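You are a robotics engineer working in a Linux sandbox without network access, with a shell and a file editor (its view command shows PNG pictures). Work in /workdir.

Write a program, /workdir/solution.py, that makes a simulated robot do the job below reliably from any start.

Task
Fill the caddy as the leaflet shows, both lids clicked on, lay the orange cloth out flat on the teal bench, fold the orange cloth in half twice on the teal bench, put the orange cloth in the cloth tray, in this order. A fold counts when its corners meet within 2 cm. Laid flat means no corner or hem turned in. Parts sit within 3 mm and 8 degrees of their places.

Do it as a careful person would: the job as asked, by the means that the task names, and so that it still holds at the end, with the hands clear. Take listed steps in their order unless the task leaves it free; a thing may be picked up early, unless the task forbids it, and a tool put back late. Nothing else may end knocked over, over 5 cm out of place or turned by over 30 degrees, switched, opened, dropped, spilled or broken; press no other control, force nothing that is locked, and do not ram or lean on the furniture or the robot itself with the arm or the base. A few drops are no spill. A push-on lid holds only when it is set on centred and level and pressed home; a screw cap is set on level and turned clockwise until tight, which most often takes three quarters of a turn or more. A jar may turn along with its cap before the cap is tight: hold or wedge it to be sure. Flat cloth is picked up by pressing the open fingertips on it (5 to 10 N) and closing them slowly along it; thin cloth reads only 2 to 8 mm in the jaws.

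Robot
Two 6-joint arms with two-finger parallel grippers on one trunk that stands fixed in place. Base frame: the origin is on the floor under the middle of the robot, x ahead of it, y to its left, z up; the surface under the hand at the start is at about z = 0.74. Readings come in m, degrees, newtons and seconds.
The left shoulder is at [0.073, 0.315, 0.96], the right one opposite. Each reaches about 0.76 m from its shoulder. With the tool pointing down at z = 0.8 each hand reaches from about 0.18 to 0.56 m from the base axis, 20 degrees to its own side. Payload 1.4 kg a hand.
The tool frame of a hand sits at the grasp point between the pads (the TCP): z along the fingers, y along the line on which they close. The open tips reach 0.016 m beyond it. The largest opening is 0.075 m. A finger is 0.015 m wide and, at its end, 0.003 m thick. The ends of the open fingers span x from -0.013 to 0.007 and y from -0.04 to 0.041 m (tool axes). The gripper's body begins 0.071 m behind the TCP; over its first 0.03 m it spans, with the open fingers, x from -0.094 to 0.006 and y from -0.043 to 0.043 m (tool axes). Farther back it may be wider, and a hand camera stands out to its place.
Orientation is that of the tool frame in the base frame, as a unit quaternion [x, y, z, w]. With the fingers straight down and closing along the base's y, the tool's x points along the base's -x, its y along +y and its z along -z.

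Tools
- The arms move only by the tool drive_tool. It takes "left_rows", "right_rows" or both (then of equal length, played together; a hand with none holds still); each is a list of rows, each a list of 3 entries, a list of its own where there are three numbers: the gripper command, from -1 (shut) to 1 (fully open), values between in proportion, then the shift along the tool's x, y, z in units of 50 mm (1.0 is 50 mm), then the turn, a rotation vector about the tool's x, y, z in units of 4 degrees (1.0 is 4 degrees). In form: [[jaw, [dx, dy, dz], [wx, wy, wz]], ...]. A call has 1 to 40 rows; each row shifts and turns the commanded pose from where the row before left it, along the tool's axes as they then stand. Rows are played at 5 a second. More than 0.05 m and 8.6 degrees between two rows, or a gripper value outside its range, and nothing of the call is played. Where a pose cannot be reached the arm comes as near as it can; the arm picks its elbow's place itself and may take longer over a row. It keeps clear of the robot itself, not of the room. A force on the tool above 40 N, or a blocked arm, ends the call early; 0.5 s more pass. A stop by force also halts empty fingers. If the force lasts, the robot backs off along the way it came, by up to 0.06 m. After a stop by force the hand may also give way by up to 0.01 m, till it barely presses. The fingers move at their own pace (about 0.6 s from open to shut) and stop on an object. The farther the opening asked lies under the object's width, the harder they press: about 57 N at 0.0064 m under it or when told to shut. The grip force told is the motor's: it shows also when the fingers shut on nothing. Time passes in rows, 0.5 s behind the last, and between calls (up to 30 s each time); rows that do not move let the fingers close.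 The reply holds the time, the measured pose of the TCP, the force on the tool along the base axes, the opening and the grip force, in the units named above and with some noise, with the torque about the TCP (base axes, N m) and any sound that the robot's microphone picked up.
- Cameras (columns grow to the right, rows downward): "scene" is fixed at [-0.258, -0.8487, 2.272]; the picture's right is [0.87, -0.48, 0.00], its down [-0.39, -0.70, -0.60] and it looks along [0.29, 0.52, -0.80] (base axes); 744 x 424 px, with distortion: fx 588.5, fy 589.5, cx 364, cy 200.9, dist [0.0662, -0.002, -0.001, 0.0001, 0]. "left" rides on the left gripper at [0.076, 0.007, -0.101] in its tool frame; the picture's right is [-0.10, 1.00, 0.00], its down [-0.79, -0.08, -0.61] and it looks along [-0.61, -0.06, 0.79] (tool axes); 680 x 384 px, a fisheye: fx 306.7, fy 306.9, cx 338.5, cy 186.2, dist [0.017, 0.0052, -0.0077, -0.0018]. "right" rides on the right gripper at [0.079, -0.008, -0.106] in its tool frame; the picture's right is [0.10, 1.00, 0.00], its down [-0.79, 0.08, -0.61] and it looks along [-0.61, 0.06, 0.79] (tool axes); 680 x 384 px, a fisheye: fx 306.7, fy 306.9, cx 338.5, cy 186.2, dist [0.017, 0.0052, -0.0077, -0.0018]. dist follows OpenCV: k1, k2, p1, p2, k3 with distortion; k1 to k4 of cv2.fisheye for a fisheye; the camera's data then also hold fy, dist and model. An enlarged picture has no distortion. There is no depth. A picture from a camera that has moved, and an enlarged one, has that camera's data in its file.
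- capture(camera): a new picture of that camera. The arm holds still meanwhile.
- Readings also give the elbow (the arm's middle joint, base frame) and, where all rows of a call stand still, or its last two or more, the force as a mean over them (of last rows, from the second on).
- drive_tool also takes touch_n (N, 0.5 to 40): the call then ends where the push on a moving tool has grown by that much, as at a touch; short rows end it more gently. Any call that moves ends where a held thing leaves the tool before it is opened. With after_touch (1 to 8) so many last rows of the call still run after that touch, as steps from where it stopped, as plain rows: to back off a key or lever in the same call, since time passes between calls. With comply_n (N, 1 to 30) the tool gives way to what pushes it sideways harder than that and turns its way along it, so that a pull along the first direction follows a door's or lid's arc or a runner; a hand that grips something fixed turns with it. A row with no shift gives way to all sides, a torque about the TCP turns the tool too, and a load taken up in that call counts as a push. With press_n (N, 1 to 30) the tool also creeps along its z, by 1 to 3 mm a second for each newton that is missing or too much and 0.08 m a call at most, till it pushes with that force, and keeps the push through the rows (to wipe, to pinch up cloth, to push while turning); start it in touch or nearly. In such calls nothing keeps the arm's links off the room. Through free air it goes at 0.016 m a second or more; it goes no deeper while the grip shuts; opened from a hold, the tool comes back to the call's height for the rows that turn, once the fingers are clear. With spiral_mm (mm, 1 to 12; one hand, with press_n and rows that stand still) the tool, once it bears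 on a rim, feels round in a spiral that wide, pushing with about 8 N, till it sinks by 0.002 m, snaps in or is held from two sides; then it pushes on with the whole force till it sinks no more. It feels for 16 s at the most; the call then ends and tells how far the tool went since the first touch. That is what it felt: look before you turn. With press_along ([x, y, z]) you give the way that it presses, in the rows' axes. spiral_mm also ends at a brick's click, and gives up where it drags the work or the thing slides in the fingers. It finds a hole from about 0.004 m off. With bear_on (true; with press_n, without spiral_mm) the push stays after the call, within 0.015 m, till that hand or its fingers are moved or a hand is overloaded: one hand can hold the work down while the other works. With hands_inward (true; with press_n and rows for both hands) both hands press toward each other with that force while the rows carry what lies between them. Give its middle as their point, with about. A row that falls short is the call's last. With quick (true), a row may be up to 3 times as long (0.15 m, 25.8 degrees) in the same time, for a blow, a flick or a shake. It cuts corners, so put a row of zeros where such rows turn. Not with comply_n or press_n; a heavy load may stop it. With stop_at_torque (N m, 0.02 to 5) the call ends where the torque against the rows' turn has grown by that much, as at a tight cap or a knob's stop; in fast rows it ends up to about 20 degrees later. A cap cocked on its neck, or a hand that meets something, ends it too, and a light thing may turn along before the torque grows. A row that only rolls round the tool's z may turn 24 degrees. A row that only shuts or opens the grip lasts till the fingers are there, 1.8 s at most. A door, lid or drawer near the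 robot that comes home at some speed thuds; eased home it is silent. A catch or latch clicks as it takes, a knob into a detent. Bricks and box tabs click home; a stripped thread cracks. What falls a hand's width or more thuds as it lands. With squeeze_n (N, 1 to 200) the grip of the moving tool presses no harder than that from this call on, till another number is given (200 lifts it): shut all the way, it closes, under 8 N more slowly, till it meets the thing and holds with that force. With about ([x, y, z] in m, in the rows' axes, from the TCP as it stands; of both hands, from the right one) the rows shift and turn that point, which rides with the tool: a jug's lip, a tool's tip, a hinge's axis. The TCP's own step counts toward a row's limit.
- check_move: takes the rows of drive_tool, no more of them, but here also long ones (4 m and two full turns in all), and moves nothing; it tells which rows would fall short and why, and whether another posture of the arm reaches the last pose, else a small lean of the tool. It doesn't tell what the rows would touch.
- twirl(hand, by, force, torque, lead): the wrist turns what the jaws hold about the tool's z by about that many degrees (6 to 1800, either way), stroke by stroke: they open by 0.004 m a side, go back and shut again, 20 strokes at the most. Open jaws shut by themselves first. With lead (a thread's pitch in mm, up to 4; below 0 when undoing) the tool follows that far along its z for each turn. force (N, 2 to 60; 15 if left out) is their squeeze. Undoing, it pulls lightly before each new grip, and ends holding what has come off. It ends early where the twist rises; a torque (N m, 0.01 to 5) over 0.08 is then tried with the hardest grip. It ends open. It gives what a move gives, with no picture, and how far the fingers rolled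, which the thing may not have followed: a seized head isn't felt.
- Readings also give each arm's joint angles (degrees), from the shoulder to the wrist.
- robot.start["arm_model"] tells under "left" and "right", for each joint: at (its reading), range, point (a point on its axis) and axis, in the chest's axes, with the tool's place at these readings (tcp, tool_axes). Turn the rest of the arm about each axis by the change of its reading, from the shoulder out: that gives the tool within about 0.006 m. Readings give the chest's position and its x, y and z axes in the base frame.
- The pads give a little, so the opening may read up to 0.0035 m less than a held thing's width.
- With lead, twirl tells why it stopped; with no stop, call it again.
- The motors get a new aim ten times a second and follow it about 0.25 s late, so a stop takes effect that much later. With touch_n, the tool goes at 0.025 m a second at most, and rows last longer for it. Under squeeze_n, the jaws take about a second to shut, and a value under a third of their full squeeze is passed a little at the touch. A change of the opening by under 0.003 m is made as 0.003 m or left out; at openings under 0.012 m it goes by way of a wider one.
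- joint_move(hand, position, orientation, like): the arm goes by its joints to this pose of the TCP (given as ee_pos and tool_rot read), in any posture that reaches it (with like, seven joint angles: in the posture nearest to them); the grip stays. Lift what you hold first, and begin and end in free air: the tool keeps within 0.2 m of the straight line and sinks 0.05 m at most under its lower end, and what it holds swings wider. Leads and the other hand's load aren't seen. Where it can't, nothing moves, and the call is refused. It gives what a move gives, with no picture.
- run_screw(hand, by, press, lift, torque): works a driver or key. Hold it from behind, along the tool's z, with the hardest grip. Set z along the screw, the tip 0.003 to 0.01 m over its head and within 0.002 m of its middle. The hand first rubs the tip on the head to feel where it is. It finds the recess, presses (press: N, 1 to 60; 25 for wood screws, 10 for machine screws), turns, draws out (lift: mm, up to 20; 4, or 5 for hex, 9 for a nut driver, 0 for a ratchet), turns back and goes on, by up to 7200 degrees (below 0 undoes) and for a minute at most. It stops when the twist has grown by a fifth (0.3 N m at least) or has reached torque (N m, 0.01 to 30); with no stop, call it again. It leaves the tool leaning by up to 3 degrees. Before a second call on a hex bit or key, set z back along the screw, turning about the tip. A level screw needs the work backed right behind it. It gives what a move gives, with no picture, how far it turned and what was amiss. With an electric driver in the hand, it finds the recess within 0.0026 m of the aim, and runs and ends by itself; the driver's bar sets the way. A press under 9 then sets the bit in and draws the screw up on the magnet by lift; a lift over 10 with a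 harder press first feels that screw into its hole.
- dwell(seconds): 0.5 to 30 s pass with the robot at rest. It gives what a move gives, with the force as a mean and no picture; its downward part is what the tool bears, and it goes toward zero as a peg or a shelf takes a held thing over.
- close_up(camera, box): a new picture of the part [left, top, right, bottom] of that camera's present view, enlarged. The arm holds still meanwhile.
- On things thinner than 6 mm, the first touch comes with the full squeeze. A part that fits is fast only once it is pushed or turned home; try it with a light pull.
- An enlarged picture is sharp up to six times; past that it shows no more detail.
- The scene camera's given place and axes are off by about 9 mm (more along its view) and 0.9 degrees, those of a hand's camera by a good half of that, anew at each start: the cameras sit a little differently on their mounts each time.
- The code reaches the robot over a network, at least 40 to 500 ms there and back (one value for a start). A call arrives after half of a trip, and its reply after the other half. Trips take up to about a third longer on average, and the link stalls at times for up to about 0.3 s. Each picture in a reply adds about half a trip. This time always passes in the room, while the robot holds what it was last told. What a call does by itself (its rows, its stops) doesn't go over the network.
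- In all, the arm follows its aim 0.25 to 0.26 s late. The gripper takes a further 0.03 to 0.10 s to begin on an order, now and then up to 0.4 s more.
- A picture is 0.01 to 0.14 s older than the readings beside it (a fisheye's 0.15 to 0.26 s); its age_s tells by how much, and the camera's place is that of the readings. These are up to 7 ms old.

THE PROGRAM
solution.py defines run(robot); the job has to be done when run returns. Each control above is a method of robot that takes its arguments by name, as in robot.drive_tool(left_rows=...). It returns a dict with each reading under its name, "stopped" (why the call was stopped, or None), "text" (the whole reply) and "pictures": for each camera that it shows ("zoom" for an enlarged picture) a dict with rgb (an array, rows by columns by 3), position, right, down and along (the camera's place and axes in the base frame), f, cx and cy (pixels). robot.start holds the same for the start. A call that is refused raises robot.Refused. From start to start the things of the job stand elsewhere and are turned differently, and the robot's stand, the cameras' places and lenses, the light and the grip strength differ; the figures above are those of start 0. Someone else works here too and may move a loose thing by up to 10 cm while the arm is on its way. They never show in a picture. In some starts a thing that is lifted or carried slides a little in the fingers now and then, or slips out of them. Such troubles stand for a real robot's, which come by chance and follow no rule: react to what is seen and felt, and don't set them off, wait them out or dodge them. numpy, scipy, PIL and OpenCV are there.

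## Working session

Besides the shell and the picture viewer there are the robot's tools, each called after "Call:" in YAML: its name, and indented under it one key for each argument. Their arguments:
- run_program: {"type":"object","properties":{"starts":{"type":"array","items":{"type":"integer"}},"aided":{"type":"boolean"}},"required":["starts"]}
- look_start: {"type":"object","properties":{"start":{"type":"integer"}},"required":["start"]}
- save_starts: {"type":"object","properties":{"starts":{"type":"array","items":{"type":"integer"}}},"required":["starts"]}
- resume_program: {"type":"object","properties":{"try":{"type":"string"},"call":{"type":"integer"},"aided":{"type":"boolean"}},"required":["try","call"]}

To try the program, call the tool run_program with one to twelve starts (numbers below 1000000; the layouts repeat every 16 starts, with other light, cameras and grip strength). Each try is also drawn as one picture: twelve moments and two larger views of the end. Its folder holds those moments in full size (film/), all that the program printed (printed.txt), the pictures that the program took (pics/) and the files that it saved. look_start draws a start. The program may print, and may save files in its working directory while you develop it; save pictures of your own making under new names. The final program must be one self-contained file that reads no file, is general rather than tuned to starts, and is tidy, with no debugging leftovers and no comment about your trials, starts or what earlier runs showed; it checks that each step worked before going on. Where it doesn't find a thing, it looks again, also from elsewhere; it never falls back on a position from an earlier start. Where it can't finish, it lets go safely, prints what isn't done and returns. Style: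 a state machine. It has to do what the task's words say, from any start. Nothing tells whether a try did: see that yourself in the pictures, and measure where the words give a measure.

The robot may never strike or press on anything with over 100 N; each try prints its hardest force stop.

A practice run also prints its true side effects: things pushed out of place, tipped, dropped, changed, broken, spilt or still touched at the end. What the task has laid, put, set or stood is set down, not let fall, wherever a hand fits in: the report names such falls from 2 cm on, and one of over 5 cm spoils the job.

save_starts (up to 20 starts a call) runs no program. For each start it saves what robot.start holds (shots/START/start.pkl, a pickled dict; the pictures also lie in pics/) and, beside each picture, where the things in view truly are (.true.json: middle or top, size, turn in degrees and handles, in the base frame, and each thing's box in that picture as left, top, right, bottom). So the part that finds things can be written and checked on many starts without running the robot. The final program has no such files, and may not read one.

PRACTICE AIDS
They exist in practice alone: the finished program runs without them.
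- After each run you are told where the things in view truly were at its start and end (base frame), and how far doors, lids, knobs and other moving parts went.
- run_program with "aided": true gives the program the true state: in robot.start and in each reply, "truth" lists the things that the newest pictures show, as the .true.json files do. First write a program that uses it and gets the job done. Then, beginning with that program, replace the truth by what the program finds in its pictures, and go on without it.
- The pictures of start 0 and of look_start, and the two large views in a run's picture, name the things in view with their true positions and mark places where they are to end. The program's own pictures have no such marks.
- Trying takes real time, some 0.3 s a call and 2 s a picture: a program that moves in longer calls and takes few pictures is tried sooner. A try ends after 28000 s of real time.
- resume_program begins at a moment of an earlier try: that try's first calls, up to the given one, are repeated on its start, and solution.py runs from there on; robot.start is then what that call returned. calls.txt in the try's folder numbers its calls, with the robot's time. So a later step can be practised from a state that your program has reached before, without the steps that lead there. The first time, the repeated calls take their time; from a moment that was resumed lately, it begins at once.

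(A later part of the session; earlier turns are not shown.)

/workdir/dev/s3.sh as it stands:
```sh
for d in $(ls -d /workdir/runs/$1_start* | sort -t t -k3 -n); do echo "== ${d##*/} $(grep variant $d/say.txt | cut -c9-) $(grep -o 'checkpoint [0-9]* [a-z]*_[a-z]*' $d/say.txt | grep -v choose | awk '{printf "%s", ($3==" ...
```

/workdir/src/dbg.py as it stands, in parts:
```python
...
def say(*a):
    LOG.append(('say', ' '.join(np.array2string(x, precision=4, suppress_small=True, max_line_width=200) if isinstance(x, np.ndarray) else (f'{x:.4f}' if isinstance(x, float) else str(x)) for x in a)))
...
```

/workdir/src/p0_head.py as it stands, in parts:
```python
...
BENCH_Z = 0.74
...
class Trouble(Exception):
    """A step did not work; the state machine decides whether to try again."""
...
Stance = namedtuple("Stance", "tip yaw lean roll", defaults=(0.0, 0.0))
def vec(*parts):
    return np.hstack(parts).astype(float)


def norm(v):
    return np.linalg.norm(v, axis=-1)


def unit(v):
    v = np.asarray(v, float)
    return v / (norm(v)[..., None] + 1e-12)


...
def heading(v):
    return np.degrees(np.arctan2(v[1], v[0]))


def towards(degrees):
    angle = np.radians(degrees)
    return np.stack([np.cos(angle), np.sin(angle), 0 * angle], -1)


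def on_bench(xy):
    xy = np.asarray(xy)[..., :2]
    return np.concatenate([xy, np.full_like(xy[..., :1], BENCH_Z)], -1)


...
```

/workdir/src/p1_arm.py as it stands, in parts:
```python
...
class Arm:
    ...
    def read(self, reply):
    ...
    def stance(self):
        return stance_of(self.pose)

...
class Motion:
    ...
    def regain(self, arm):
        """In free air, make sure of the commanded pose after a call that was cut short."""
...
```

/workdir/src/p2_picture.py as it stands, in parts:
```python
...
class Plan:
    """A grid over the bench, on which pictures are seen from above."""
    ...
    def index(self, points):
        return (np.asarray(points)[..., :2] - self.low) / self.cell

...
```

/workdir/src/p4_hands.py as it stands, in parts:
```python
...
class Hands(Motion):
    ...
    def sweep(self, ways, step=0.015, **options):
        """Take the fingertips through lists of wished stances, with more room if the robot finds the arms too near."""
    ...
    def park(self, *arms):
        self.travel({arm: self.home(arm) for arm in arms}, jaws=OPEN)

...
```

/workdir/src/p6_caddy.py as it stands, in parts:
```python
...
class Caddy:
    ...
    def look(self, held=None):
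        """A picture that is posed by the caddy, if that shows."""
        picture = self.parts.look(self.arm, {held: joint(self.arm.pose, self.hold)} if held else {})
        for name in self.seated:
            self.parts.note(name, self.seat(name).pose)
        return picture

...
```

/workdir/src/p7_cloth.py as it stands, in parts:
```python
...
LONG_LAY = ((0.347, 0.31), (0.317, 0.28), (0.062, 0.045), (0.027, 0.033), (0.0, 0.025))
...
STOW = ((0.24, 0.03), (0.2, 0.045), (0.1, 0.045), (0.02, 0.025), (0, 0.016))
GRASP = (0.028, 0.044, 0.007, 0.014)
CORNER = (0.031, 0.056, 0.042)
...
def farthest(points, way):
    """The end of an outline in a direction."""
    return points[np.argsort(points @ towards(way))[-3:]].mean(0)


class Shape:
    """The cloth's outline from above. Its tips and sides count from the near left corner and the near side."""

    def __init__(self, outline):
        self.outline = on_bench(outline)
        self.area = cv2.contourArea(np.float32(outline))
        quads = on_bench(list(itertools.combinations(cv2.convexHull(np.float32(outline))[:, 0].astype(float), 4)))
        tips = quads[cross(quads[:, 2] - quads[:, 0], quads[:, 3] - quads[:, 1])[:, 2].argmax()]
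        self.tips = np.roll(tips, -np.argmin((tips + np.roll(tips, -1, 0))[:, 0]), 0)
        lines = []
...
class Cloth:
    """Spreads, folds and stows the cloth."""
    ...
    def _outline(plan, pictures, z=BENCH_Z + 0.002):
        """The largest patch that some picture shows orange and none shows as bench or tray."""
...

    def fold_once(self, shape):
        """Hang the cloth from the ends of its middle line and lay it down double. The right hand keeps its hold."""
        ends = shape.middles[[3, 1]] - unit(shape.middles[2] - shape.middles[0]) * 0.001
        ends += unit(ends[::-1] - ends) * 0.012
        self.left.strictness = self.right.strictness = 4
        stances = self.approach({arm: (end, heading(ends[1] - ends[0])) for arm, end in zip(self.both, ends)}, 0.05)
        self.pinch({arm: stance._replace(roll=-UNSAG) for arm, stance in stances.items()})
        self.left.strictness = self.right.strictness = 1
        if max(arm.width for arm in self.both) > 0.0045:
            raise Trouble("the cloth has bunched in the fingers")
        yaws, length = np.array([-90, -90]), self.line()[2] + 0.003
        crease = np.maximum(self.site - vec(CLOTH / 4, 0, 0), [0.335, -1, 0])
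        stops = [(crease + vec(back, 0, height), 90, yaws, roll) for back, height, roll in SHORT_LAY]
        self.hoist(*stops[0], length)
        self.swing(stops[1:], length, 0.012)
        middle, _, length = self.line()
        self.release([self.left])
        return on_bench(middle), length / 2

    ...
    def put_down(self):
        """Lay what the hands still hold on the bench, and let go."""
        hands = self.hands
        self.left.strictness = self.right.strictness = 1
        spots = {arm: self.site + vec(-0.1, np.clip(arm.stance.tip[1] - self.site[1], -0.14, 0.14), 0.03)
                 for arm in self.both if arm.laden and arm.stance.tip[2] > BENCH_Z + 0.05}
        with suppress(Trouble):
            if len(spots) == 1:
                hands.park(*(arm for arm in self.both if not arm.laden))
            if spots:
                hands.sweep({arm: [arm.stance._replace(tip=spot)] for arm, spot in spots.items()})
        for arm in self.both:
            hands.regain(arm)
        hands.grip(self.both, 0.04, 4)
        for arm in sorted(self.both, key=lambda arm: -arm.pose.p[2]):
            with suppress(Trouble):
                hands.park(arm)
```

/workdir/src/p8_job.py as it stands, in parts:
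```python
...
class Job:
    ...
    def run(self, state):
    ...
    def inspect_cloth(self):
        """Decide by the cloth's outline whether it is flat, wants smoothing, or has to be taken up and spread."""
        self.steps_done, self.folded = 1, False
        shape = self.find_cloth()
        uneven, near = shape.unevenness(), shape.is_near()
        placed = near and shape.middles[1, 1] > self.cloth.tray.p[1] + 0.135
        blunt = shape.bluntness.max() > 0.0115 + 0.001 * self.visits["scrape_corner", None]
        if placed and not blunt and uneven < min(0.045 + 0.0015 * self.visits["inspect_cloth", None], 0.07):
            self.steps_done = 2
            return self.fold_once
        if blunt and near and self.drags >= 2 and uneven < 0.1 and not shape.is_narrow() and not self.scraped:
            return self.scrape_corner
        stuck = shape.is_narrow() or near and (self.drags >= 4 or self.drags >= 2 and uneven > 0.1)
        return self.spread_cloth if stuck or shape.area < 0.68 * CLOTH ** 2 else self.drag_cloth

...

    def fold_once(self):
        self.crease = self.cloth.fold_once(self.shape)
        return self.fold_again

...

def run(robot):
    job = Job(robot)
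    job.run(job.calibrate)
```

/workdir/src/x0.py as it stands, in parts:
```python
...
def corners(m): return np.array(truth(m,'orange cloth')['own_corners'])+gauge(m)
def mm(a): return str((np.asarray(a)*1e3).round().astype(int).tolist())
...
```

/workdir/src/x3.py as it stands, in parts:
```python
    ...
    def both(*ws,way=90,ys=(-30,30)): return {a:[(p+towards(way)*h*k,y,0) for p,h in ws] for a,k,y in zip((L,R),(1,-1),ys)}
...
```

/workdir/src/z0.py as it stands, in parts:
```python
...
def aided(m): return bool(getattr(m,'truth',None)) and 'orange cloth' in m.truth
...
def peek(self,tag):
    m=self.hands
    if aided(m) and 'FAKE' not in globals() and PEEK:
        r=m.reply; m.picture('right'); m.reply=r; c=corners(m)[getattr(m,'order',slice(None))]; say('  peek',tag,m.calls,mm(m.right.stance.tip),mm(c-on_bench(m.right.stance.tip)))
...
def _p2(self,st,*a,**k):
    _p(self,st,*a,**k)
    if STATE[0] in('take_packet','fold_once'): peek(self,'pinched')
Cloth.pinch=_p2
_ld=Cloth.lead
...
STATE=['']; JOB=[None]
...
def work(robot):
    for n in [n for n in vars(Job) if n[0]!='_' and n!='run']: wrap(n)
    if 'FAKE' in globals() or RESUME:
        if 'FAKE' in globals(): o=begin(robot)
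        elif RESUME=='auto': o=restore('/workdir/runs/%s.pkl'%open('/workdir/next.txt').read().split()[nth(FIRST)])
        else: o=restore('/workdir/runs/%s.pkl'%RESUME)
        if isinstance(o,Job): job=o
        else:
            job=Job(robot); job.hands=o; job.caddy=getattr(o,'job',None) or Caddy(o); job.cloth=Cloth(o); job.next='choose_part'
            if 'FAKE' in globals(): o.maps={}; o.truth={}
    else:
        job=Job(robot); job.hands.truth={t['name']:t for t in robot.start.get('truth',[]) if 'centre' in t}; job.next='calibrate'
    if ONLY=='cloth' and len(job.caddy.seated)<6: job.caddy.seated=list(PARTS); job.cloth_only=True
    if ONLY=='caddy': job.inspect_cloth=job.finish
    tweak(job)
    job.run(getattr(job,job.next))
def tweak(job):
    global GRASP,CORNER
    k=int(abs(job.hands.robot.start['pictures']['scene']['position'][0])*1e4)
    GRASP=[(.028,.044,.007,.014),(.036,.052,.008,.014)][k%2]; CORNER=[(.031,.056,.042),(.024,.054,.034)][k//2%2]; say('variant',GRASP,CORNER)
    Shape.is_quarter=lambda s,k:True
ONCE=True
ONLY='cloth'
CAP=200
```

View /workdir/v/a.png

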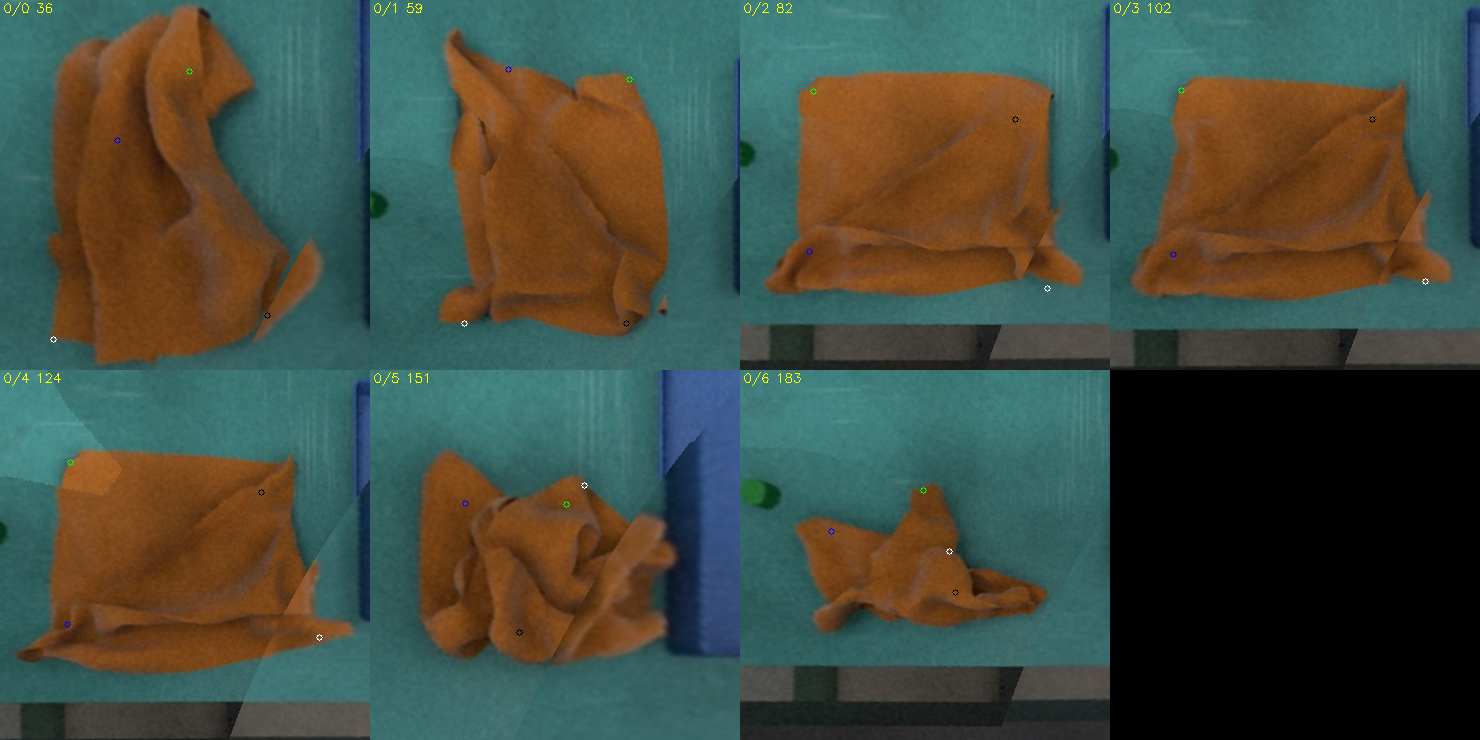

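```bash
cd /workdir/src; python3 - <<'E'
s=open('p7_cloth.py').read()
def rep(a,b):
    global s
    assert s.count(a)==1,(s.count(a),a)
    s=s.replace(a,b)
rep('''GRASP = (0.028, 0.044, 0.007, 0.014)''','''GRASP = (0.037, 0.053, 0.008, 0.014)''')
rep('''class Shape:
''','''def sharpest(outline, point):
    """The smallest angle that an outline makes near a point, between arms of 12 mm."""
    angles = []
    for i in np.flatnonzero(norm(outline - point) < 0.012):
        others = np.roll(outline, -i, 0) - outline[i]
        others = others[norm(others) > 0.012]
        angles.append(np.degrees(np.arccos(np.clip(unit(others[:3].mean(0)) @ unit(others[-3:].mean(0)), -1, 1))))
    return min(angles)


class Shape:
''')
rep('''    def fold_once(self, shape):''','''    def check_flaps(self, arm, outward):
        """Make sure that a pinch has taken the cloth evenly, and that neither corner beside it is turned in."""
        picture, tip, flaps = self.hands.look(arm), on_bench(arm.stance.tip), []
        for side in (-90, 90):
            near = tip + towards(outward + side) * 0.138 + towards(outward) * 0.014
            outline = on_bench(self._outline(Plan(near[:2] - 0.06, near[:2] + 0.06, 0.001), [picture]))
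            corner = farthest(outline, outward + side / 2)
            flaps.append(((corner - tip) @ towards(outward + side), sharpest(outline, corner)))
        self.flaps = lengths, angles = np.transpose(flaps)
        if arm.width > 0.0045 or lengths.min() < 0.126 or np.ptp(lengths) > 0.016:
            raise Trouble("the cloth has bunched at the fingers")
        if angles.max() > 125:
            raise Trouble("a corner of the cloth is turned in")

    def fold_once(self, shape):''')
rep('''        if max(arm.width for arm in self.both) > 0.0045:
            raise Trouble("the cloth has bunched in the fingers")
''','''        for arm, outward in zip(self.both, (ends[0] - ends[1], ends[1] - ends[0])):
            self.check_flaps(arm, heading(outward))
''')
a=s.index('        spots = {arm: self.site + vec(-0.1, np.clip'); b=s.index('        for arm in self.both:\n            hands.regain(arm)')
s=s[:a]+'''        holders = [arm for arm in self.both if arm.laden and arm.stance.tip[2] > BENCH_Z + 0.05]
        with suppress(Trouble):
            if len(holders) == 1:
                hands.park(self.both[holders[0] is self.left])
            if holders:
                middle = np.mean([arm.stance.tip for arm in holders], 0)
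                hands.sweep({arm: [Stance(self.site + vec(back - 0.11, arm.stance.tip[1] - middle[1], height), arm.stance.yaw)
                                   for back, height in LONG_LAY if height < middle[2] - BENCH_Z] for arm in holders})
'''+s[b:]
open('p7_cloth.py','w').write(s)

s=open('p8_job.py').read()
rep('''        if placed and not blunt and uneven <''','''        if placed and self.drags and not blunt and uneven <''')
rep('''    def fold_once(self):
''','''    def fold_once(self):
        self.drags = 0
''')
open('p8_job.py','w').write(s)

s=open('z0.py').read()
rep("n!='run']","n not in('run','find_cloth')]")
a=s.index('def tweak(job):'); b=s.index('def run(robot)')
s=s[:a]+'''_cf=Cloth.check_flaps
def _c(self,arm,o):
    m=self.hands
    if 'FAKE' in globals(): m.look(arm); return
    self.flaps=None
    try: _cf(self,arm,o)
    finally:
        if self.flaps is not None:
            t=''
            if aided(m): c=corners(m)-on_bench(arm.stance.tip); c=c[np.argsort(np.abs(c[:,1]))[:2]]; t=mm(c[np.argsort(-c@towards(o-90))])
            say('  flaps',m.calls,arm.name[0],'w%.1f'%(arm.width*1e3),mm(self.flaps[0]),self.flaps[1].round(),t)
Cloth.check_flaps=_c
def tweak(job):
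    global GRASP,CORNER
    k=int(abs(job.hands.robot.start['pictures']['scene']['position'][0])*1e4)
    CORNER=[(.031,.056,.042),(.024,.054,.034)][k//2%2]; say('variant',CORNER)
ONCE=False
ONLY='all'
CAP=800
'''+s[b:]
rep("    if STATE[0] in('take_packet','fold_once'): peek(self,'pinched')\n","")
open('z0.py','w').write(s)
E
sed -i 's/grep -E "^see (pack|tray)|TROU|EXC|CAP|far|peek|shut"/grep -E "^see (pack|tray)|TROU|EXC|CAP|far|peek|shut|flaps"/' ../dev/s3.sh
sed -i "s/^ONLY='all'/ONLY='cloth'/" z0.py; R= ./build.sh dbg.py x0.py z0.py; cd ../dev; S='[(.09,.11,10),(.152,.152),(.152,.152),(.076,.076),(.076,.076)]' XY=.54,0 G="TROU|EXC|calls|done|drop|pinch|shut" W=150 bash dry.sh 0 | tr '|' '\n'; cd ../src; sed -i "s/^ONLY='cloth'/ONLY='all'/" z0.py; R= ./build.sh dbg.py x0.py z0.py; cat p6_caddy.py
```

```text
== 0
calls 173 t 383 
   pinch 44 l -52/17/-0 w2.0 [340, -6, 724] r 26/-3/0 w2.0 [381, -193, 730] 
   drop 50 l -62/-0/-0 w2.0 [293, 37, 765] r 16/0/0 w2.0 [293, -226, 765] 
   pinch 94 l 63/-33/2 w2.0 [470, -31, 715] r -21/-4/-1 w2.0 [473, -153, 723] 
   drop 105 l 15/40/0 w2.0 [612, 37, 765] r -21/24/0 w2.0 [612, -226, 765] 
   pinch 121 l -45/37/-0 w2.0 [399, -19, 711] r 9/-14/-0 w2.0 [430, -148, 722] 
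   drop 130 l -45/-0/0 w2.0 [293, 37, 765] r 9/0/0 w2.0 [293, -226, 765] 
 TROUBLE find_cloth 139 IndexError('pop from empty list') [('_s', 2287)]  
 TROUBLE inspect_cloth 139 IndexError('pop from empty list') [('g', 2370), ('find_cloth', 2105), ('_s', 2287)]  
 TROUBLE find_cloth 151 IndexError('pop from empty list') [('_s', 2287)]  
 TROUBLE inspect_cloth 151 IndexError('pop from empty list') [('g', 2370), ('find_cloth', 2105), ('_s', 2287)]  
 TROUBLE find_cloth 163 IndexError('pop from empty list') [('_s', 2287)]  
 TROUBLE inspect_cloth 163 IndexError('pop from empty list') [('g', 2370), ('find_cloth', 2105), ('_s', 2287)]  
 TROUBLE find_cloth 173 IndexError('pop from empty list') [('_s', 2287)]  
 TROUBLE inspect_cloth 173 IndexError('pop from empty list') [('g', 2370), ('find_cloth', 2105), ('_s', 2287)]  
 TROUBLE find_cloth 185 IndexError('pop from empty list') [('_s', 2287)]  
 TROUBLE inspect_cloth 185 IndexError('pop from empty list') [('g', 2370), ('find_cloth', 2105), ('_s', 2287)]  
 TROUBLE find_cloth 197 IndexError('pop from empty list') [('_s', 2287)]  
 TROUBLE inspect_cloth 197 IndexError('pop from empty list') [('g', 2370), ('find_cloth', 2105), ('_s', 2287)]  
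 


# ------------------------------------------------------------ filling the caddy

PAD = np.array([-0.001, 0.0, 0.009])
YAWS = np.arange(-180.0, 180, 5)
OVERVIEWS = (((0.29, 0.16, -15), (0.29, 0.5, 15), (0.47, 0.54, 10), (0.48, 0.12, -10)),
             ((0.4, 0.0, -60), (0.32, 0.3, -70), (0.32, 0.36, 70), (0.45, 0.62, 50), (0.55, 0.15, 10)))
FIRMLY_HELD = vec(0.0005, 0.0005, 0.0005, 0.004, 0.006)
LOOSELY_HELD = vec(0.005, 0.0007, 0.008, 0.01, 0.1)
IN_HOLE = vec(0.0006, 0.0006, 0.0005, 0.006, 0.006)
WIDE = (16, 12, 8, 5, 3, 2, 1.5, 1.5)
Berth = namedtuple("Berth", "pose entry")


def holding(hold, place, yaw):
    """The tool's poses that have a held part at a place, turned by these angles about its axis."""
    rot = place.R @ pointing(yaw) @ pointing().T @ hold.R.T
    return Pose(place.p - rot @ hold.p, rot)


class Caddy:
    """Puts the parts in their places with the left hand."""

    def __init__(self, hands):
        self.hands, self.arm, self.parts = hands, hands.left, Parts(hands)
        self.seated, self.hold, self.yaw, self.spot = [], None, 0.0, None

    def seat(self, name):
        """Where a part belongs, and how far above that it first meets its hole or neck."""
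        kind = PARTS[name]
        if kind.on == "caddy":
            place = to_world(self.hands.survey.pose_of("caddy"), vec(HOLES[name][:2], kind.seat))
            return Berth(upright(place), FIXTURES["caddy"].height - kind.seat)
        return Berth(joint(self.parts.poses[kind.on], upright(UP * kind.seat)), PARTS[kind.on].height - kind.seat)

    def look(self, held=None):
        """A picture that is posed by the caddy, if that shows."""
        picture = self.parts.look(self.arm, {held: joint(self.arm.pose, self.hold)} if held else {})
        for name in self.seated:
            self.parts.note(name, self.seat(name).pose)
        return picture

    def _go_and_face(self, target, yaw, distance):
        """Take the camera to a view of a point. False if that is out of reach."""
        goals = (self.hands.viewing(self.arm, target, pointing(yaw, lean), distance) for lean in range(0, 50, 5))
        goal = next(filter(self.arm.comfortable, goals), None)
        if goal is not None:
            self.hands.travel({self.arm: goal}, 0.9, jaws=OPEN, rest=1)
        return goal is not None

    def survey(self):
        """Find the loose parts, from more sides if one of them does not show."""
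        pictures, loose = [], sorted(PARTS.keys() - self.seated, key=lambda name: (-PARTS[name].height, name))
        for views in OVERVIEWS:
            for x, y, yaw in views:
                if self._go_and_face(vec(x, y, BENCH_Z), yaw, 0.35):
                    pictures.append(self.look())
            self.parts.chart(pictures)
            for name in loose:
                self.parts.note(name, None)
            for name in loose:
                self.parts.note(name, self.parts.detect(pictures, name))
            if self.parts.poses.keys() == PARTS.keys():
                break

    def _best_yaw(self, name, hold, place, lift, back, wish, latitude):
        """The cost and the yaw of the best way to hold a part at a place, coming from that much higher and farther back."""
        arm, poses = self.arm, holding(hold, place, YAWS)
        stops = [shifted(poses, (UP * lift - poses.R[..., 2] * back) * part) for part in (0, 0.5, 1)]
        good = np.flatnonzero(arm.comfortable(stops[0]) & arm.comfortable(stops[2]) & (np.abs(poses.R[:, 2, 1]) < 0.05))
        if not len(good):
            return np.inf, 0
        seated = stands(place) and place.p[2] > BENCH_Z + 0.002
        opening, touched = 2 * PARTS[name].radius + 0.012, (name, PARTS[name].on) if seated else (name,)
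        clear = np.min([self.hands.clearance(arm, picked(stop, good), opening, touched) for stop in stops], 0)
        room = np.degrees(arm.chain.room(arm.solve(picked(stops[2], good))))
        eyes, middle = carried(picked(poses, good), arm.mount.p[None]), place.p + UP * 0.008
        sight = middle + (eyes - middle) * np.linspace(0.1, 0.7, 13)[:, None]
        view = self.hands.gaps(sight, (*touched, "caddy", "cloth")).min(1)
        costs = ((np.maximum(0.012 - clear, 0) / 0.004) ** 2 + (np.maximum(20 - room, 0) / 10) ** 2 + 100 * (clear < 0)
                 + (np.degrees(wrapped(np.radians(YAWS[good] - wish))) / latitude) ** 2 + 200 * np.clip(0.012 - view, 0, 0.03))
        return costs.min(), YAWS[good][costs.argmin()]

    def _berth_yaw(self, name, hold, berth):
        return self._best_yaw(name, hold, berth.pose, berth.entry + 0.025, 0, -25, 25 if berth.entry else 200)

    def _stopovers(self, name):
        """Handy places on the bench with room around them: to stand a part up, or else to lay it crosswise first."""
        points = on_bench(Plan((0.3, 0.18), (0.46, 0.5), 0.02).xy.reshape(-1, 2))
        room = np.minimum(*(self.hands.gaps(points + UP * z, [name]) for z in (0.001, -0.1)))
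        points = points[np.argsort(0.2 * norm(points[:, :2] - [0.36, 0.3]) - np.minimum(room, 0.08))[:30:6]]
        poses = [upright(point) for point in points]
        if name in self.parts.poses and not stands(self.parts.poses[name]):
            poses += [PARTS[name].lying(point, self.hands.bearing(self.arm, point) + way) for point in points for way in (60, -60)]
        return [Berth(pose, 0.0) for pose in poses]

    def _plan(self, name):
        """A hold that suits both ends of a part's way. Where there is none for its seat, it goes to a stopover first."""
        kind, place = PARTS[name], self.parts.poses[name]
        back, bearing = max(kind.height - kind.hold + 0.02, 0.04), self.hands.bearing(self.arm, place.p)
        for spot in [None] * int(stands(place)) + self._stopovers(name):
            plans = []
            for lean in range(-120, 121, 5) if spot else range(0, 33, 4):
                axes = pointing(0, lean).T
                hold = Pose(PAD - axes[:, 2] * (kind.hold + abs(lean) * 5e-5), axes)
                cost, yaw = self._best_yaw(name, hold, place, 0, back, bearing, 70 if stands(place) else 1000)
                if cost < 100:
                    cost += self._berth_yaw(name, hold, spot or self.seat(name))[0] + ((lean - 12) / 14) ** 2 * stands(place)
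                plans.append((cost, hold, yaw))
            cost, hold, yaw = min(plans, key=lambda plan: plan[0])
            if cost < 100:
                self.spot = spot
                return hold, yaw, upright(-UP * back)
        raise Trouble(f"there is no way to take the {name}")

    def _opening(self, name, poses):
        """The widest opening that leaves room to the neighbours."""
        for spare in (0.034, 0.026, 0.02, 0.014, 0.009):
            opening = min(2 * PARTS[name].radius + spare, OPEN)
            if self.hands.clearance(self.arm, stacked(poses), opening, (name, PARTS[name].on, "caddy")).min() > 0.005:
                break
        return opening

    def _sight(self, name):
        """Where the loose part is now, in the arm's own reckoning."""
        pose, share = self.parts.fit([self.hands.look(self.arm)], name, self.parts.poses[name], reaches=WIDE)
        self.parts.note(name, PARTS[name].at_rest(pose) if share > 0.35 else None)
        if name not in self.parts.poses:
            raise Trouble(f"the {name} is not where it was")
        return Pose(pose.p, self.parts.poses[name].R)

    def take(self, name):
        hands, arm, kind = self.hands, self.arm, PARTS[name]
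        hold, yaw, way_out = self._plan(name)
        goal = holding(hold, self.parts.poses[name], yaw)
        hands.travel({arm: joint(goal, way_out)}, 0.88, jaws=self._opening(name, [goal, joint(goal, way_out)]), rest=1)
        goal = holding(hold, self._sight(name), yaw)
        hands.straight({arm: joint(goal, way_out)}, rest=1)
        hands.straight({arm: goal}, 0.01, rest=1)
        goal = holding(hold, self._sight(name), yaw)
        hands.settle({arm: goal}, 0.001, 3, PAD)
        hands.grip([arm], 2 * kind.radius + 0.006, 2)
        hands.grip([arm], 0.0, squeeze_n=kind.squeeze)
        self.hold = relative(arm.pose, joint(goal, hold))
        self.hold = Pose(self.hold.p * [1, 0, 1], turn(turn_of(self.hold.R @ hold.R.T) * [0, 1, 0]) @ hold.R)
        self._check_hold(name)
        self.parts.note(name, None)
        hands.straight({arm: hands.raised(arm, arm.pose, arm.pose.p[2] + 0.04)}, 0.008, rest=1)
        self._check_hold(name)
        self._see_hold(hands.look(arm), name)

    def holds(self, name):
        return self.arm.laden and 0.55 < self.arm.width / (2 * PARTS[name].radius) < 1.15

    def _check_hold(self, name):
        if not self.holds(name):
            raise Trouble(f"the {name} is not in the fingers")

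    def carry(self, name):
        """Bring the held part over its place, no higher than the things on the way ask for."""
        hands, arm, berth = self.hands, self.arm, self.spot or self.seat(name)
        self.yaw = self._berth_yaw(name, self.hold, berth)[1]
        aside = hands.survey.pose_of("caddy").R[:, 1] * (-0.008 if PARTS[name].on == "caddy" else 0)
        goal = holding(self.hold, shifted(berth.pose, UP * (berth.entry + 0.025) + aside), self.yaw)
        points = to_world(self.hold, PARTS[name].rings.points[::3])
        for height in max(arm.pose.p[2], goal.p[2]) + np.arange(0, 0.13, 0.015):
            ends = [hands.raised(arm, pose, height) for pose in (arm.pose, goal)]
            way = stacked([arm.true_pose(q, arm.errors) for q in np.linspace(*map(arm.solve, ends), 25)])
            swept = carried(way, points)
            if min(hands.clearance(arm, way, arm.width).min(), hands.gaps(swept).min(), swept[..., 2].min() - BENCH_Z) > 0.02:
                break
        for move, pose, step in zip((hands.straight, hands.swing, hands.straight), ends + [goal], (0.015, 0.025, 0.012)):
            if norm(pose.p - arm.pose.p) > 0.004:
                move({arm: pose}, step, rest=1)
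                self._check_hold(name)

    def _see_hold(self, picture, name):
        """Refine how the part sits in the fingers, and follow it if it has slid."""
        pose, width = joint(picture.tool, self.hold), self.arm.width
        best, share = self.parts.fit([picture], name, pose, FIRMLY_HELD, reaches=WIDE[4:], width=width)
        if share < 0.7:
            slides = np.arange(0, min(PARTS[name].height - PARTS[name].hold, 0.036), 0.006)
            slid, better = max((self.parts.fit([picture], name, shifted(pose, -UP * slide), LOOSELY_HELD, reaches=WIDE, width=width)
                                for slide in slides), key=lambda fit: fit[1])
            if better > max(share + 0.25, 0.6):
                best = slid
        self.hold = relative(picture.tool, best)

    def _aim(self, name):
        """Where the held part's seat is, in the arm's own reckoning."""
        host, expected = PARTS[name].on, self.seat(name).pose
        picture = self.look(name)
        if norm(self.seat(name).pose.p - expected.p) > 0.012:
            raise Trouble("the caddy has been moved")
        self._see_hold(picture, name)
        if host in PARTS:
            self.parts.note(host, self.parts.fit([picture], host, self.seat(host).pose, IN_HOLE,
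                                                 {name: joint(picture.tool, self.hold)})[0])
        return upright(joint(self.arm.pose, relative(picture.tool, self.seat(name).pose)).p)

    def _height(self, place):
        return to_world(self.arm.pose, self.hold.p)[2] - place.p[2]

    def _hover(self, place, height, tries):
        goal = holding(self.hold, shifted(place, UP * height), self.yaw)
        self.hands.edge_in(self.arm, goal, -0.018 * UP, self.hold.p, tries)

    def _lower(self, place, height):
        """Lower the held part to a height over a place; gives by how much it stays above that."""
        self.hands.go_on(self.arm, UP * (height - self._height(place)), 0.003)
        return self._height(place) - height

    def _press(self, force):
        """Press the held part down, then ease off."""
        hands, arm, lead = self.hands, self.arm, self.arm.lag
        hands.push({arm: -UP * force}, self.hold.p, 3 + int(force / 5))
        pressing, easy = arm.q + arm.lag, arm.q + lead
        hands.play({arm: [(arm.chain.forward(q), arm.jaw) for q in np.linspace(pressing, easy, 5)[1:]]})

    def insert(self, name, attempt):
        """Lower the held part into its hole, or click it onto its neck. If that fails, lift it clear and give False."""
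        hands, arm, entry, snaps = self.hands, self.arm, self.seat(name).entry, self.hands.snaps
        for height, tries in ((0.007, 1), (0.003, 5)):
            seat = shifted(self._aim(name), towards(137 * attempt) * 0.0012 * (attempt > 1))
            self._hover(seat, entry + height, tries)
        self._check_hold(name)
        if PARTS[name].on in PARTS:
            self._lower(seat, 0.0)
            for force in (18, 26):
                if hands.snaps == snaps and norm((to_world(arm.pose, self.hold.p) - seat.p)[:2]) < 0.004:
                    self._press(force)
            done = hands.snaps > snaps
        else:
            done = self._lower(seat, entry - 0.009) < 0.005 and self._lower(seat, -0.001) < 0.015
            if done:
                self._press(5)
                done = self._height(seat) < 0.004
        if not done:
            hands.straight({arm: holding(self.hold, shifted(seat, UP * (entry + 0.018)), self.yaw)}, 0.005, rest=1)
        return done

    def divert(self, name):
        """Send the held part to a stopover instead of its seat."""
        self.spot = min(self._stopovers(name), key=lambda berth: self._berth_yaw(name, self.hold, berth)[0])

    def set_down(self, name):
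        """Put the held part down at the stopover that it has been carried to."""
        self._see_hold(self.hands.look(self.arm), name)
        self._hover(self.spot.pose, 0.006, 1)
        self._lower(self.spot.pose, -0.002)
        self._press(2)
        self.let_go(name, PARTS[name].at_rest(joint(self.arm.pose, self.hold)))

    def let_go(self, name, pose):
        hands, arm = self.hands, self.arm
        clear = hands.raised(arm, arm.pose, arm.pose.p[2] + PARTS[name].height - PARTS[name].hold + 0.025)
        hands.grip([arm], self._opening(name, [arm.pose, clear]), squeeze_n=200)
        self.parts.note(name, pose)
        hands.straight({arm: clear}, 0.008, rest=1)

    def withdraw(self, name):
        """Lift the hand clear; unless it holds the part properly, it first lets go."""
        hands, arm = self.hands, self.arm
        if not self.holds(name):
            hands.grip([arm], min(arm.width + 0.008, OPEN), squeeze_n=200)
        self.parts.note(name, None)
        hands.straight({arm: hands.raised(arm, arm.pose, 0.9)}, 0.01)

    def sits(self, name):
        """Whether a part shows in its place, from where the hand is or else from one of two other sides."""
        for yaw in (None, -40, 20):
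            if yaw is not None:
                self._go_and_face(self.seat(name).pose.p, yaw, 0.26)
            if self.parts.fit([self.look()], name, self.seat(name).pose, IN_HOLE * 2, reaches=WIDE[3:])[1] > 0.4:
                return True
        return False
Traceback (most recent call last):
  File "<stdin>", line 62, in <module>
ValueError: substring not found
```

```bash
cd /workdir/src; wc -l *.py; cat build.sh; cat z0.py
```

```text
    51 dbg.py
   152 p0_head.py
   382 p1_arm.py
   194 p2_picture.py
   213 p3_survey.py
   228 p4_hands.py
   175 p5_parts.py
   277 p6_caddy.py
   383 p7_cloth.py
   183 p8_job.py
    17 t1.py
    17 t2.py
    20 t3.py
    33 x0.py
     8 x1.py
    11 x2.py
   131 x3.py
    31 x4.py
     6 x5.py
    22 x6.py
    21 x7.py
    42 x8.py
    34 x9.py
    30 xc.py
    67 y1.py
   127 z0.py
    17 z1.py
    19 z2.py
    27 z3.py
  2918 total
#!/bin/bash
cd /workdir/src; cat $(ls p[0-9]_*.py) "$@" > ../solution.py; [ $# -gt 0 ] && echo "RESUME='$R'" >> ../solution.py; python3 -c "import ast;ast.parse(open('../solution.py').read())"

def nth(first):
    import glob
    return int(_os.environ.get('NTH',0)) if 'FAKE' in globals() else max(int(d.split('/')[-1][:3]) for d in glob.glob('/workdir/runs/[0-9][0-9][0-9]_*'))-first
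def aided(m): return bool(getattr(m,'truth',None)) and 'orange cloth' in m.truth
def rect(p,hx,hy,yaw=0):
    q=p+np.array([[1,1,0],[-1,1,0],[-1,-1,0],[1,-1,0.]])*[hx,hy,0]@turn(UP*np.radians(yaw)).T
    return Shape(np.vstack([np.linspace(q[i-1],q[i],100) for i in range(4)])[:,:2])
_see=Cloth.see
def _s(self,target):
    m=self.hands
    if 'FAKE' in globals():
        try: _see(self,target)
        except Trouble as e:
            if 'not found' not in str(e) and 'not clear' not in str(e): raise
        return rect(target,*SCRIPT.pop(0))
    s=_see(self,target); tag='tray' if target[1]<self.tray.p[1]+.1 else STATE[0][8:]; txt=''; c=s.corners
    if aided(m):
        t=truth(m,'orange cloth'); c=corners(m)
        if tag=='cloth' and s.area>.9*CLOTH**2: m.order=[int(np.argmin(norm((c-k)[:,:2]))) for k in s.corners]
        c=c[getattr(m,'order',slice(None))]; d=norm(c[:,None]-c[None]); e=norm((c[:,None]-c[None])[...,:2])
        txt='open %.2f top %d'%(t['lies_open'],t['top_z']*1e3-740)
        if tag!='cloth': txt+=' MAX %d xy %d %s'%(d.max()*1e3,e.max()*1e3,mm(c-c.mean(0)*[1,1,0]-UP*BENCH_Z))
    log('see',m.calls,tag,s.outline[:,:2],s.tips[:,:2],c)
    say('see',tag,m.calls,'A%.2f U%.3f'%(s.area/CLOTH**2,s.unevenness()),'at',mm(s.centre[:2]),'len',mm(s.lengths),'blunt',mm(s.bluntness),txt)
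    return s
Cloth.see=_s
_pinch=Cloth.pinch
def _p(self,st,*a,**k):
    try: _pinch(self,st,*a,**k)
    finally: say('  pinch',self.hands.calls,*['%s %.0f/%.0f/%.0f w%.1f %s'%(a.name[0],*a.stance[1:],a.width*1e3,mm(a.stance.tip)) for a,s in st.items()])
def peek(self,tag):
    m=self.hands
    if aided(m) and 'FAKE' not in globals() and PEEK:
        r=m.reply; m.picture('right'); m.reply=r; c=corners(m)[getattr(m,'order',slice(None))]; say('  peek',tag,m.calls,mm(m.right.stance.tip),mm(c-on_bench(m.right.stance.tip)))
PEEK=True
def _p2(self,st,*a,**k):
    _p(self,st,*a,**k)
    if STATE[0] in('take_packet','fold_once'): peek(self,'pinched')
Cloth.pinch=_p2
_ld=Cloth.lead
def _l(self,h):
    _ld(self,h)
    if self.hands.calls and 0: peek(self,'led')
Cloth.lead=_l
_td=Cloth.touch_down
def _t(self,*a):
    _td(self,*a)
    if STATE[0]=='take_packet': peek(self,'down')
Cloth.touch_down=_t
_ho=Cloth.hoist
def _h(self,*a):
    _ho(self,*a)
    if STATE[0]=='fold_once': peek(self,'hung')
Cloth.hoist=_h
_sh=Cloth.shut
def _sh2(self,*a):
    _sh(self,*a)
    if STATE[0]=='take_packet': say('  shut w%.1f %.0f/%.0f/%.0f'%(self.right.width*1e3,*self.right.stance[1:])); peek(self,'pinched')
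Cloth.shut=_sh2
_rel=Cloth.release
def _r(self,arms,*a,**k):
    say('  drop',self.hands.calls,*['%s %.0f/%.0f/%.0f w%.1f %s'%(a.name[0],*a.stance[1:],a.width*1e3,mm(a.stance.tip)) for a in arms])
    if STATE[0]=='stow_packet' or STATE[0]=='fold_once': peek(self,'laid')
    _rel(self,arms,*a,**k)
Cloth.release=_r
def rel(m,P):
    c=corners(m)[getattr(m,'order',slice(None))]-P; return mm(c)
_far=farthest
def farthest(points,way):
    r=_far(points,way); m=JOB[0].hands
    if STATE[0]=='fold_again': say('     seen',m.calls,mm((r-JOB[0].crease[0])[:2]))
    return r
_ol=Cloth._outline
def _lo(plan,pictures,*a):
    m=JOB[0].hands
    if STATE[0]=='fold_again':
        P=JOB[0].crease[0]; say('  far',m.calls,'held',mm((m.right.stance.tip-P)),'%.0f/%.0f/%.0f'%m.right.stance[1:],'cam',mm(pictures[0].pose.p-P),rel(m,P) if aided(m) and 'FAKE' not in globals() else '')
    return _ol(plan,pictures,*a)
Cloth._outline=staticmethod(_lo)
if 'FAKE' in globals():
    def _fo(plan,pictures,z=0):
        if plan is ZONE: return _ol(plan,pictures)
        m=JOB[0].hands; P=JOB[0].crease[0]; h=on_bench(m.right.stance.tip); w=heading(h-P)
        say('  far',m.calls,'held',mm((m.right.stance.tip-P)),'%.0f/%.0f/%.0f'%m.right.stance[1:],'cam',mm(pictures[0].pose.p-P))
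        return np.vstack([np.linspace(c,c-d,50) for c in ((h+towards(w)*.01+towards(w-90)*.136)[:2],(P+[.138,.152,0])[:2]) for d in ([.1,0],[0,.1])])
    Cloth._outline=staticmethod(_fo)
    SCRIPT=eval(_os.environ.get('S','[(.09,.11,10),(.12,.13,0),(.14,.08,0),(.12,.13,0),(.15,.12),(.15,.12),(.152,.152),(.076,.076),(.076,.076)]'))
STATE=['']; JOB=[None]
def wrap(name):
    f=getattr(Job,name)
    def g(self):
        m=self.hands; STATE[0]=name; JOB[0]=self; self.next=name
        if name=='inspect_cloth' and getattr(self,'cloth_only',0): m.posts={n:Post(to_world(m.survey.pose_of('caddy'),vec(x,y,.006)),r,.1) for n,(x,y,r) in HOLES.items()}
        if getattr(m,'calls',0)>CAP and self.steps_done<2 and name!='finish': say('CAP'); return None
        if ONCE and name in('inspect_cloth','finish') and self.visits['fold_again',None]: return None
        if name in MARK and hasattr(m,'calls'): checkpoint(m,self,name)
        elif name not in QUIET: say('>',name,getattr(m,'calls',0),self.part or '')
        try: return f(self)
        except Exception as e:
            say('TROUBLE',name,m.calls,repr(e),[(x.name,x.lineno) for x in _tb.extract_tb(e.__traceback__)][2:] if not isinstance(e,Trouble) else _tb.extract_tb(e.__traceback__)[-2].name,m.reply['text'][:160] if m.reply.get('stopped') else ''); raise
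    g.__name__=name; setattr(Job,name,g)
MARK=('choose_part','spread_cloth','drag_cloth','scrape_corner','fold_once','fold_again','take_packet'); QUIET=('inspect_cloth','inspect_packet')
def work(robot):
    for n in [n for n in vars(Job) if n[0]!='_' and n!='run']: wrap(n)
    if 'FAKE' in globals() or RESUME:
        if 'FAKE' in globals(): o=begin(robot)
        elif RESUME=='auto': o=restore('/workdir/runs/%s.pkl'%open('/workdir/next.txt').read().split()[nth(FIRST)])
        else: o=restore('/workdir/runs/%s.pkl'%RESUME)
        if isinstance(o,Job): job=o
        else:
            job=Job(robot); job.hands=o; job.caddy=getattr(o,'job',None) or Caddy(o); job.cloth=Cloth(o); job.next='choose_part'
            if 'FAKE' in globals(): o.maps={}; o.truth={}
    else:
        job=Job(robot); job.hands.truth={t['name']:t for t in robot.start.get('truth',[]) if 'centre' in t}; job.next='calibrate'
    if ONLY=='cloth' and len(job.caddy.seated)<6: job.caddy.seated=list(PARTS); job.cloth_only=True
    if ONLY=='caddy': job.inspect_cloth=job.finish
    tweak(job)
    job.run(getattr(job,job.next))
def tweak(job):
    global GRASP,CORNER
    k=int(abs(job.hands.robot.start['pictures']['scene']['position'][0])*1e4)
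    GRASP=[(.028,.044,.007,.014),(.036,.052,.008,.014)][k%2]; CORNER=[(.031,.056,.042),(.024,.054,.034)][k//2%2]; say('variant',GRASP,CORNER)
    Shape.is_quarter=lambda s,k:True
ONCE=True
ONLY='all'
CAP=200
```

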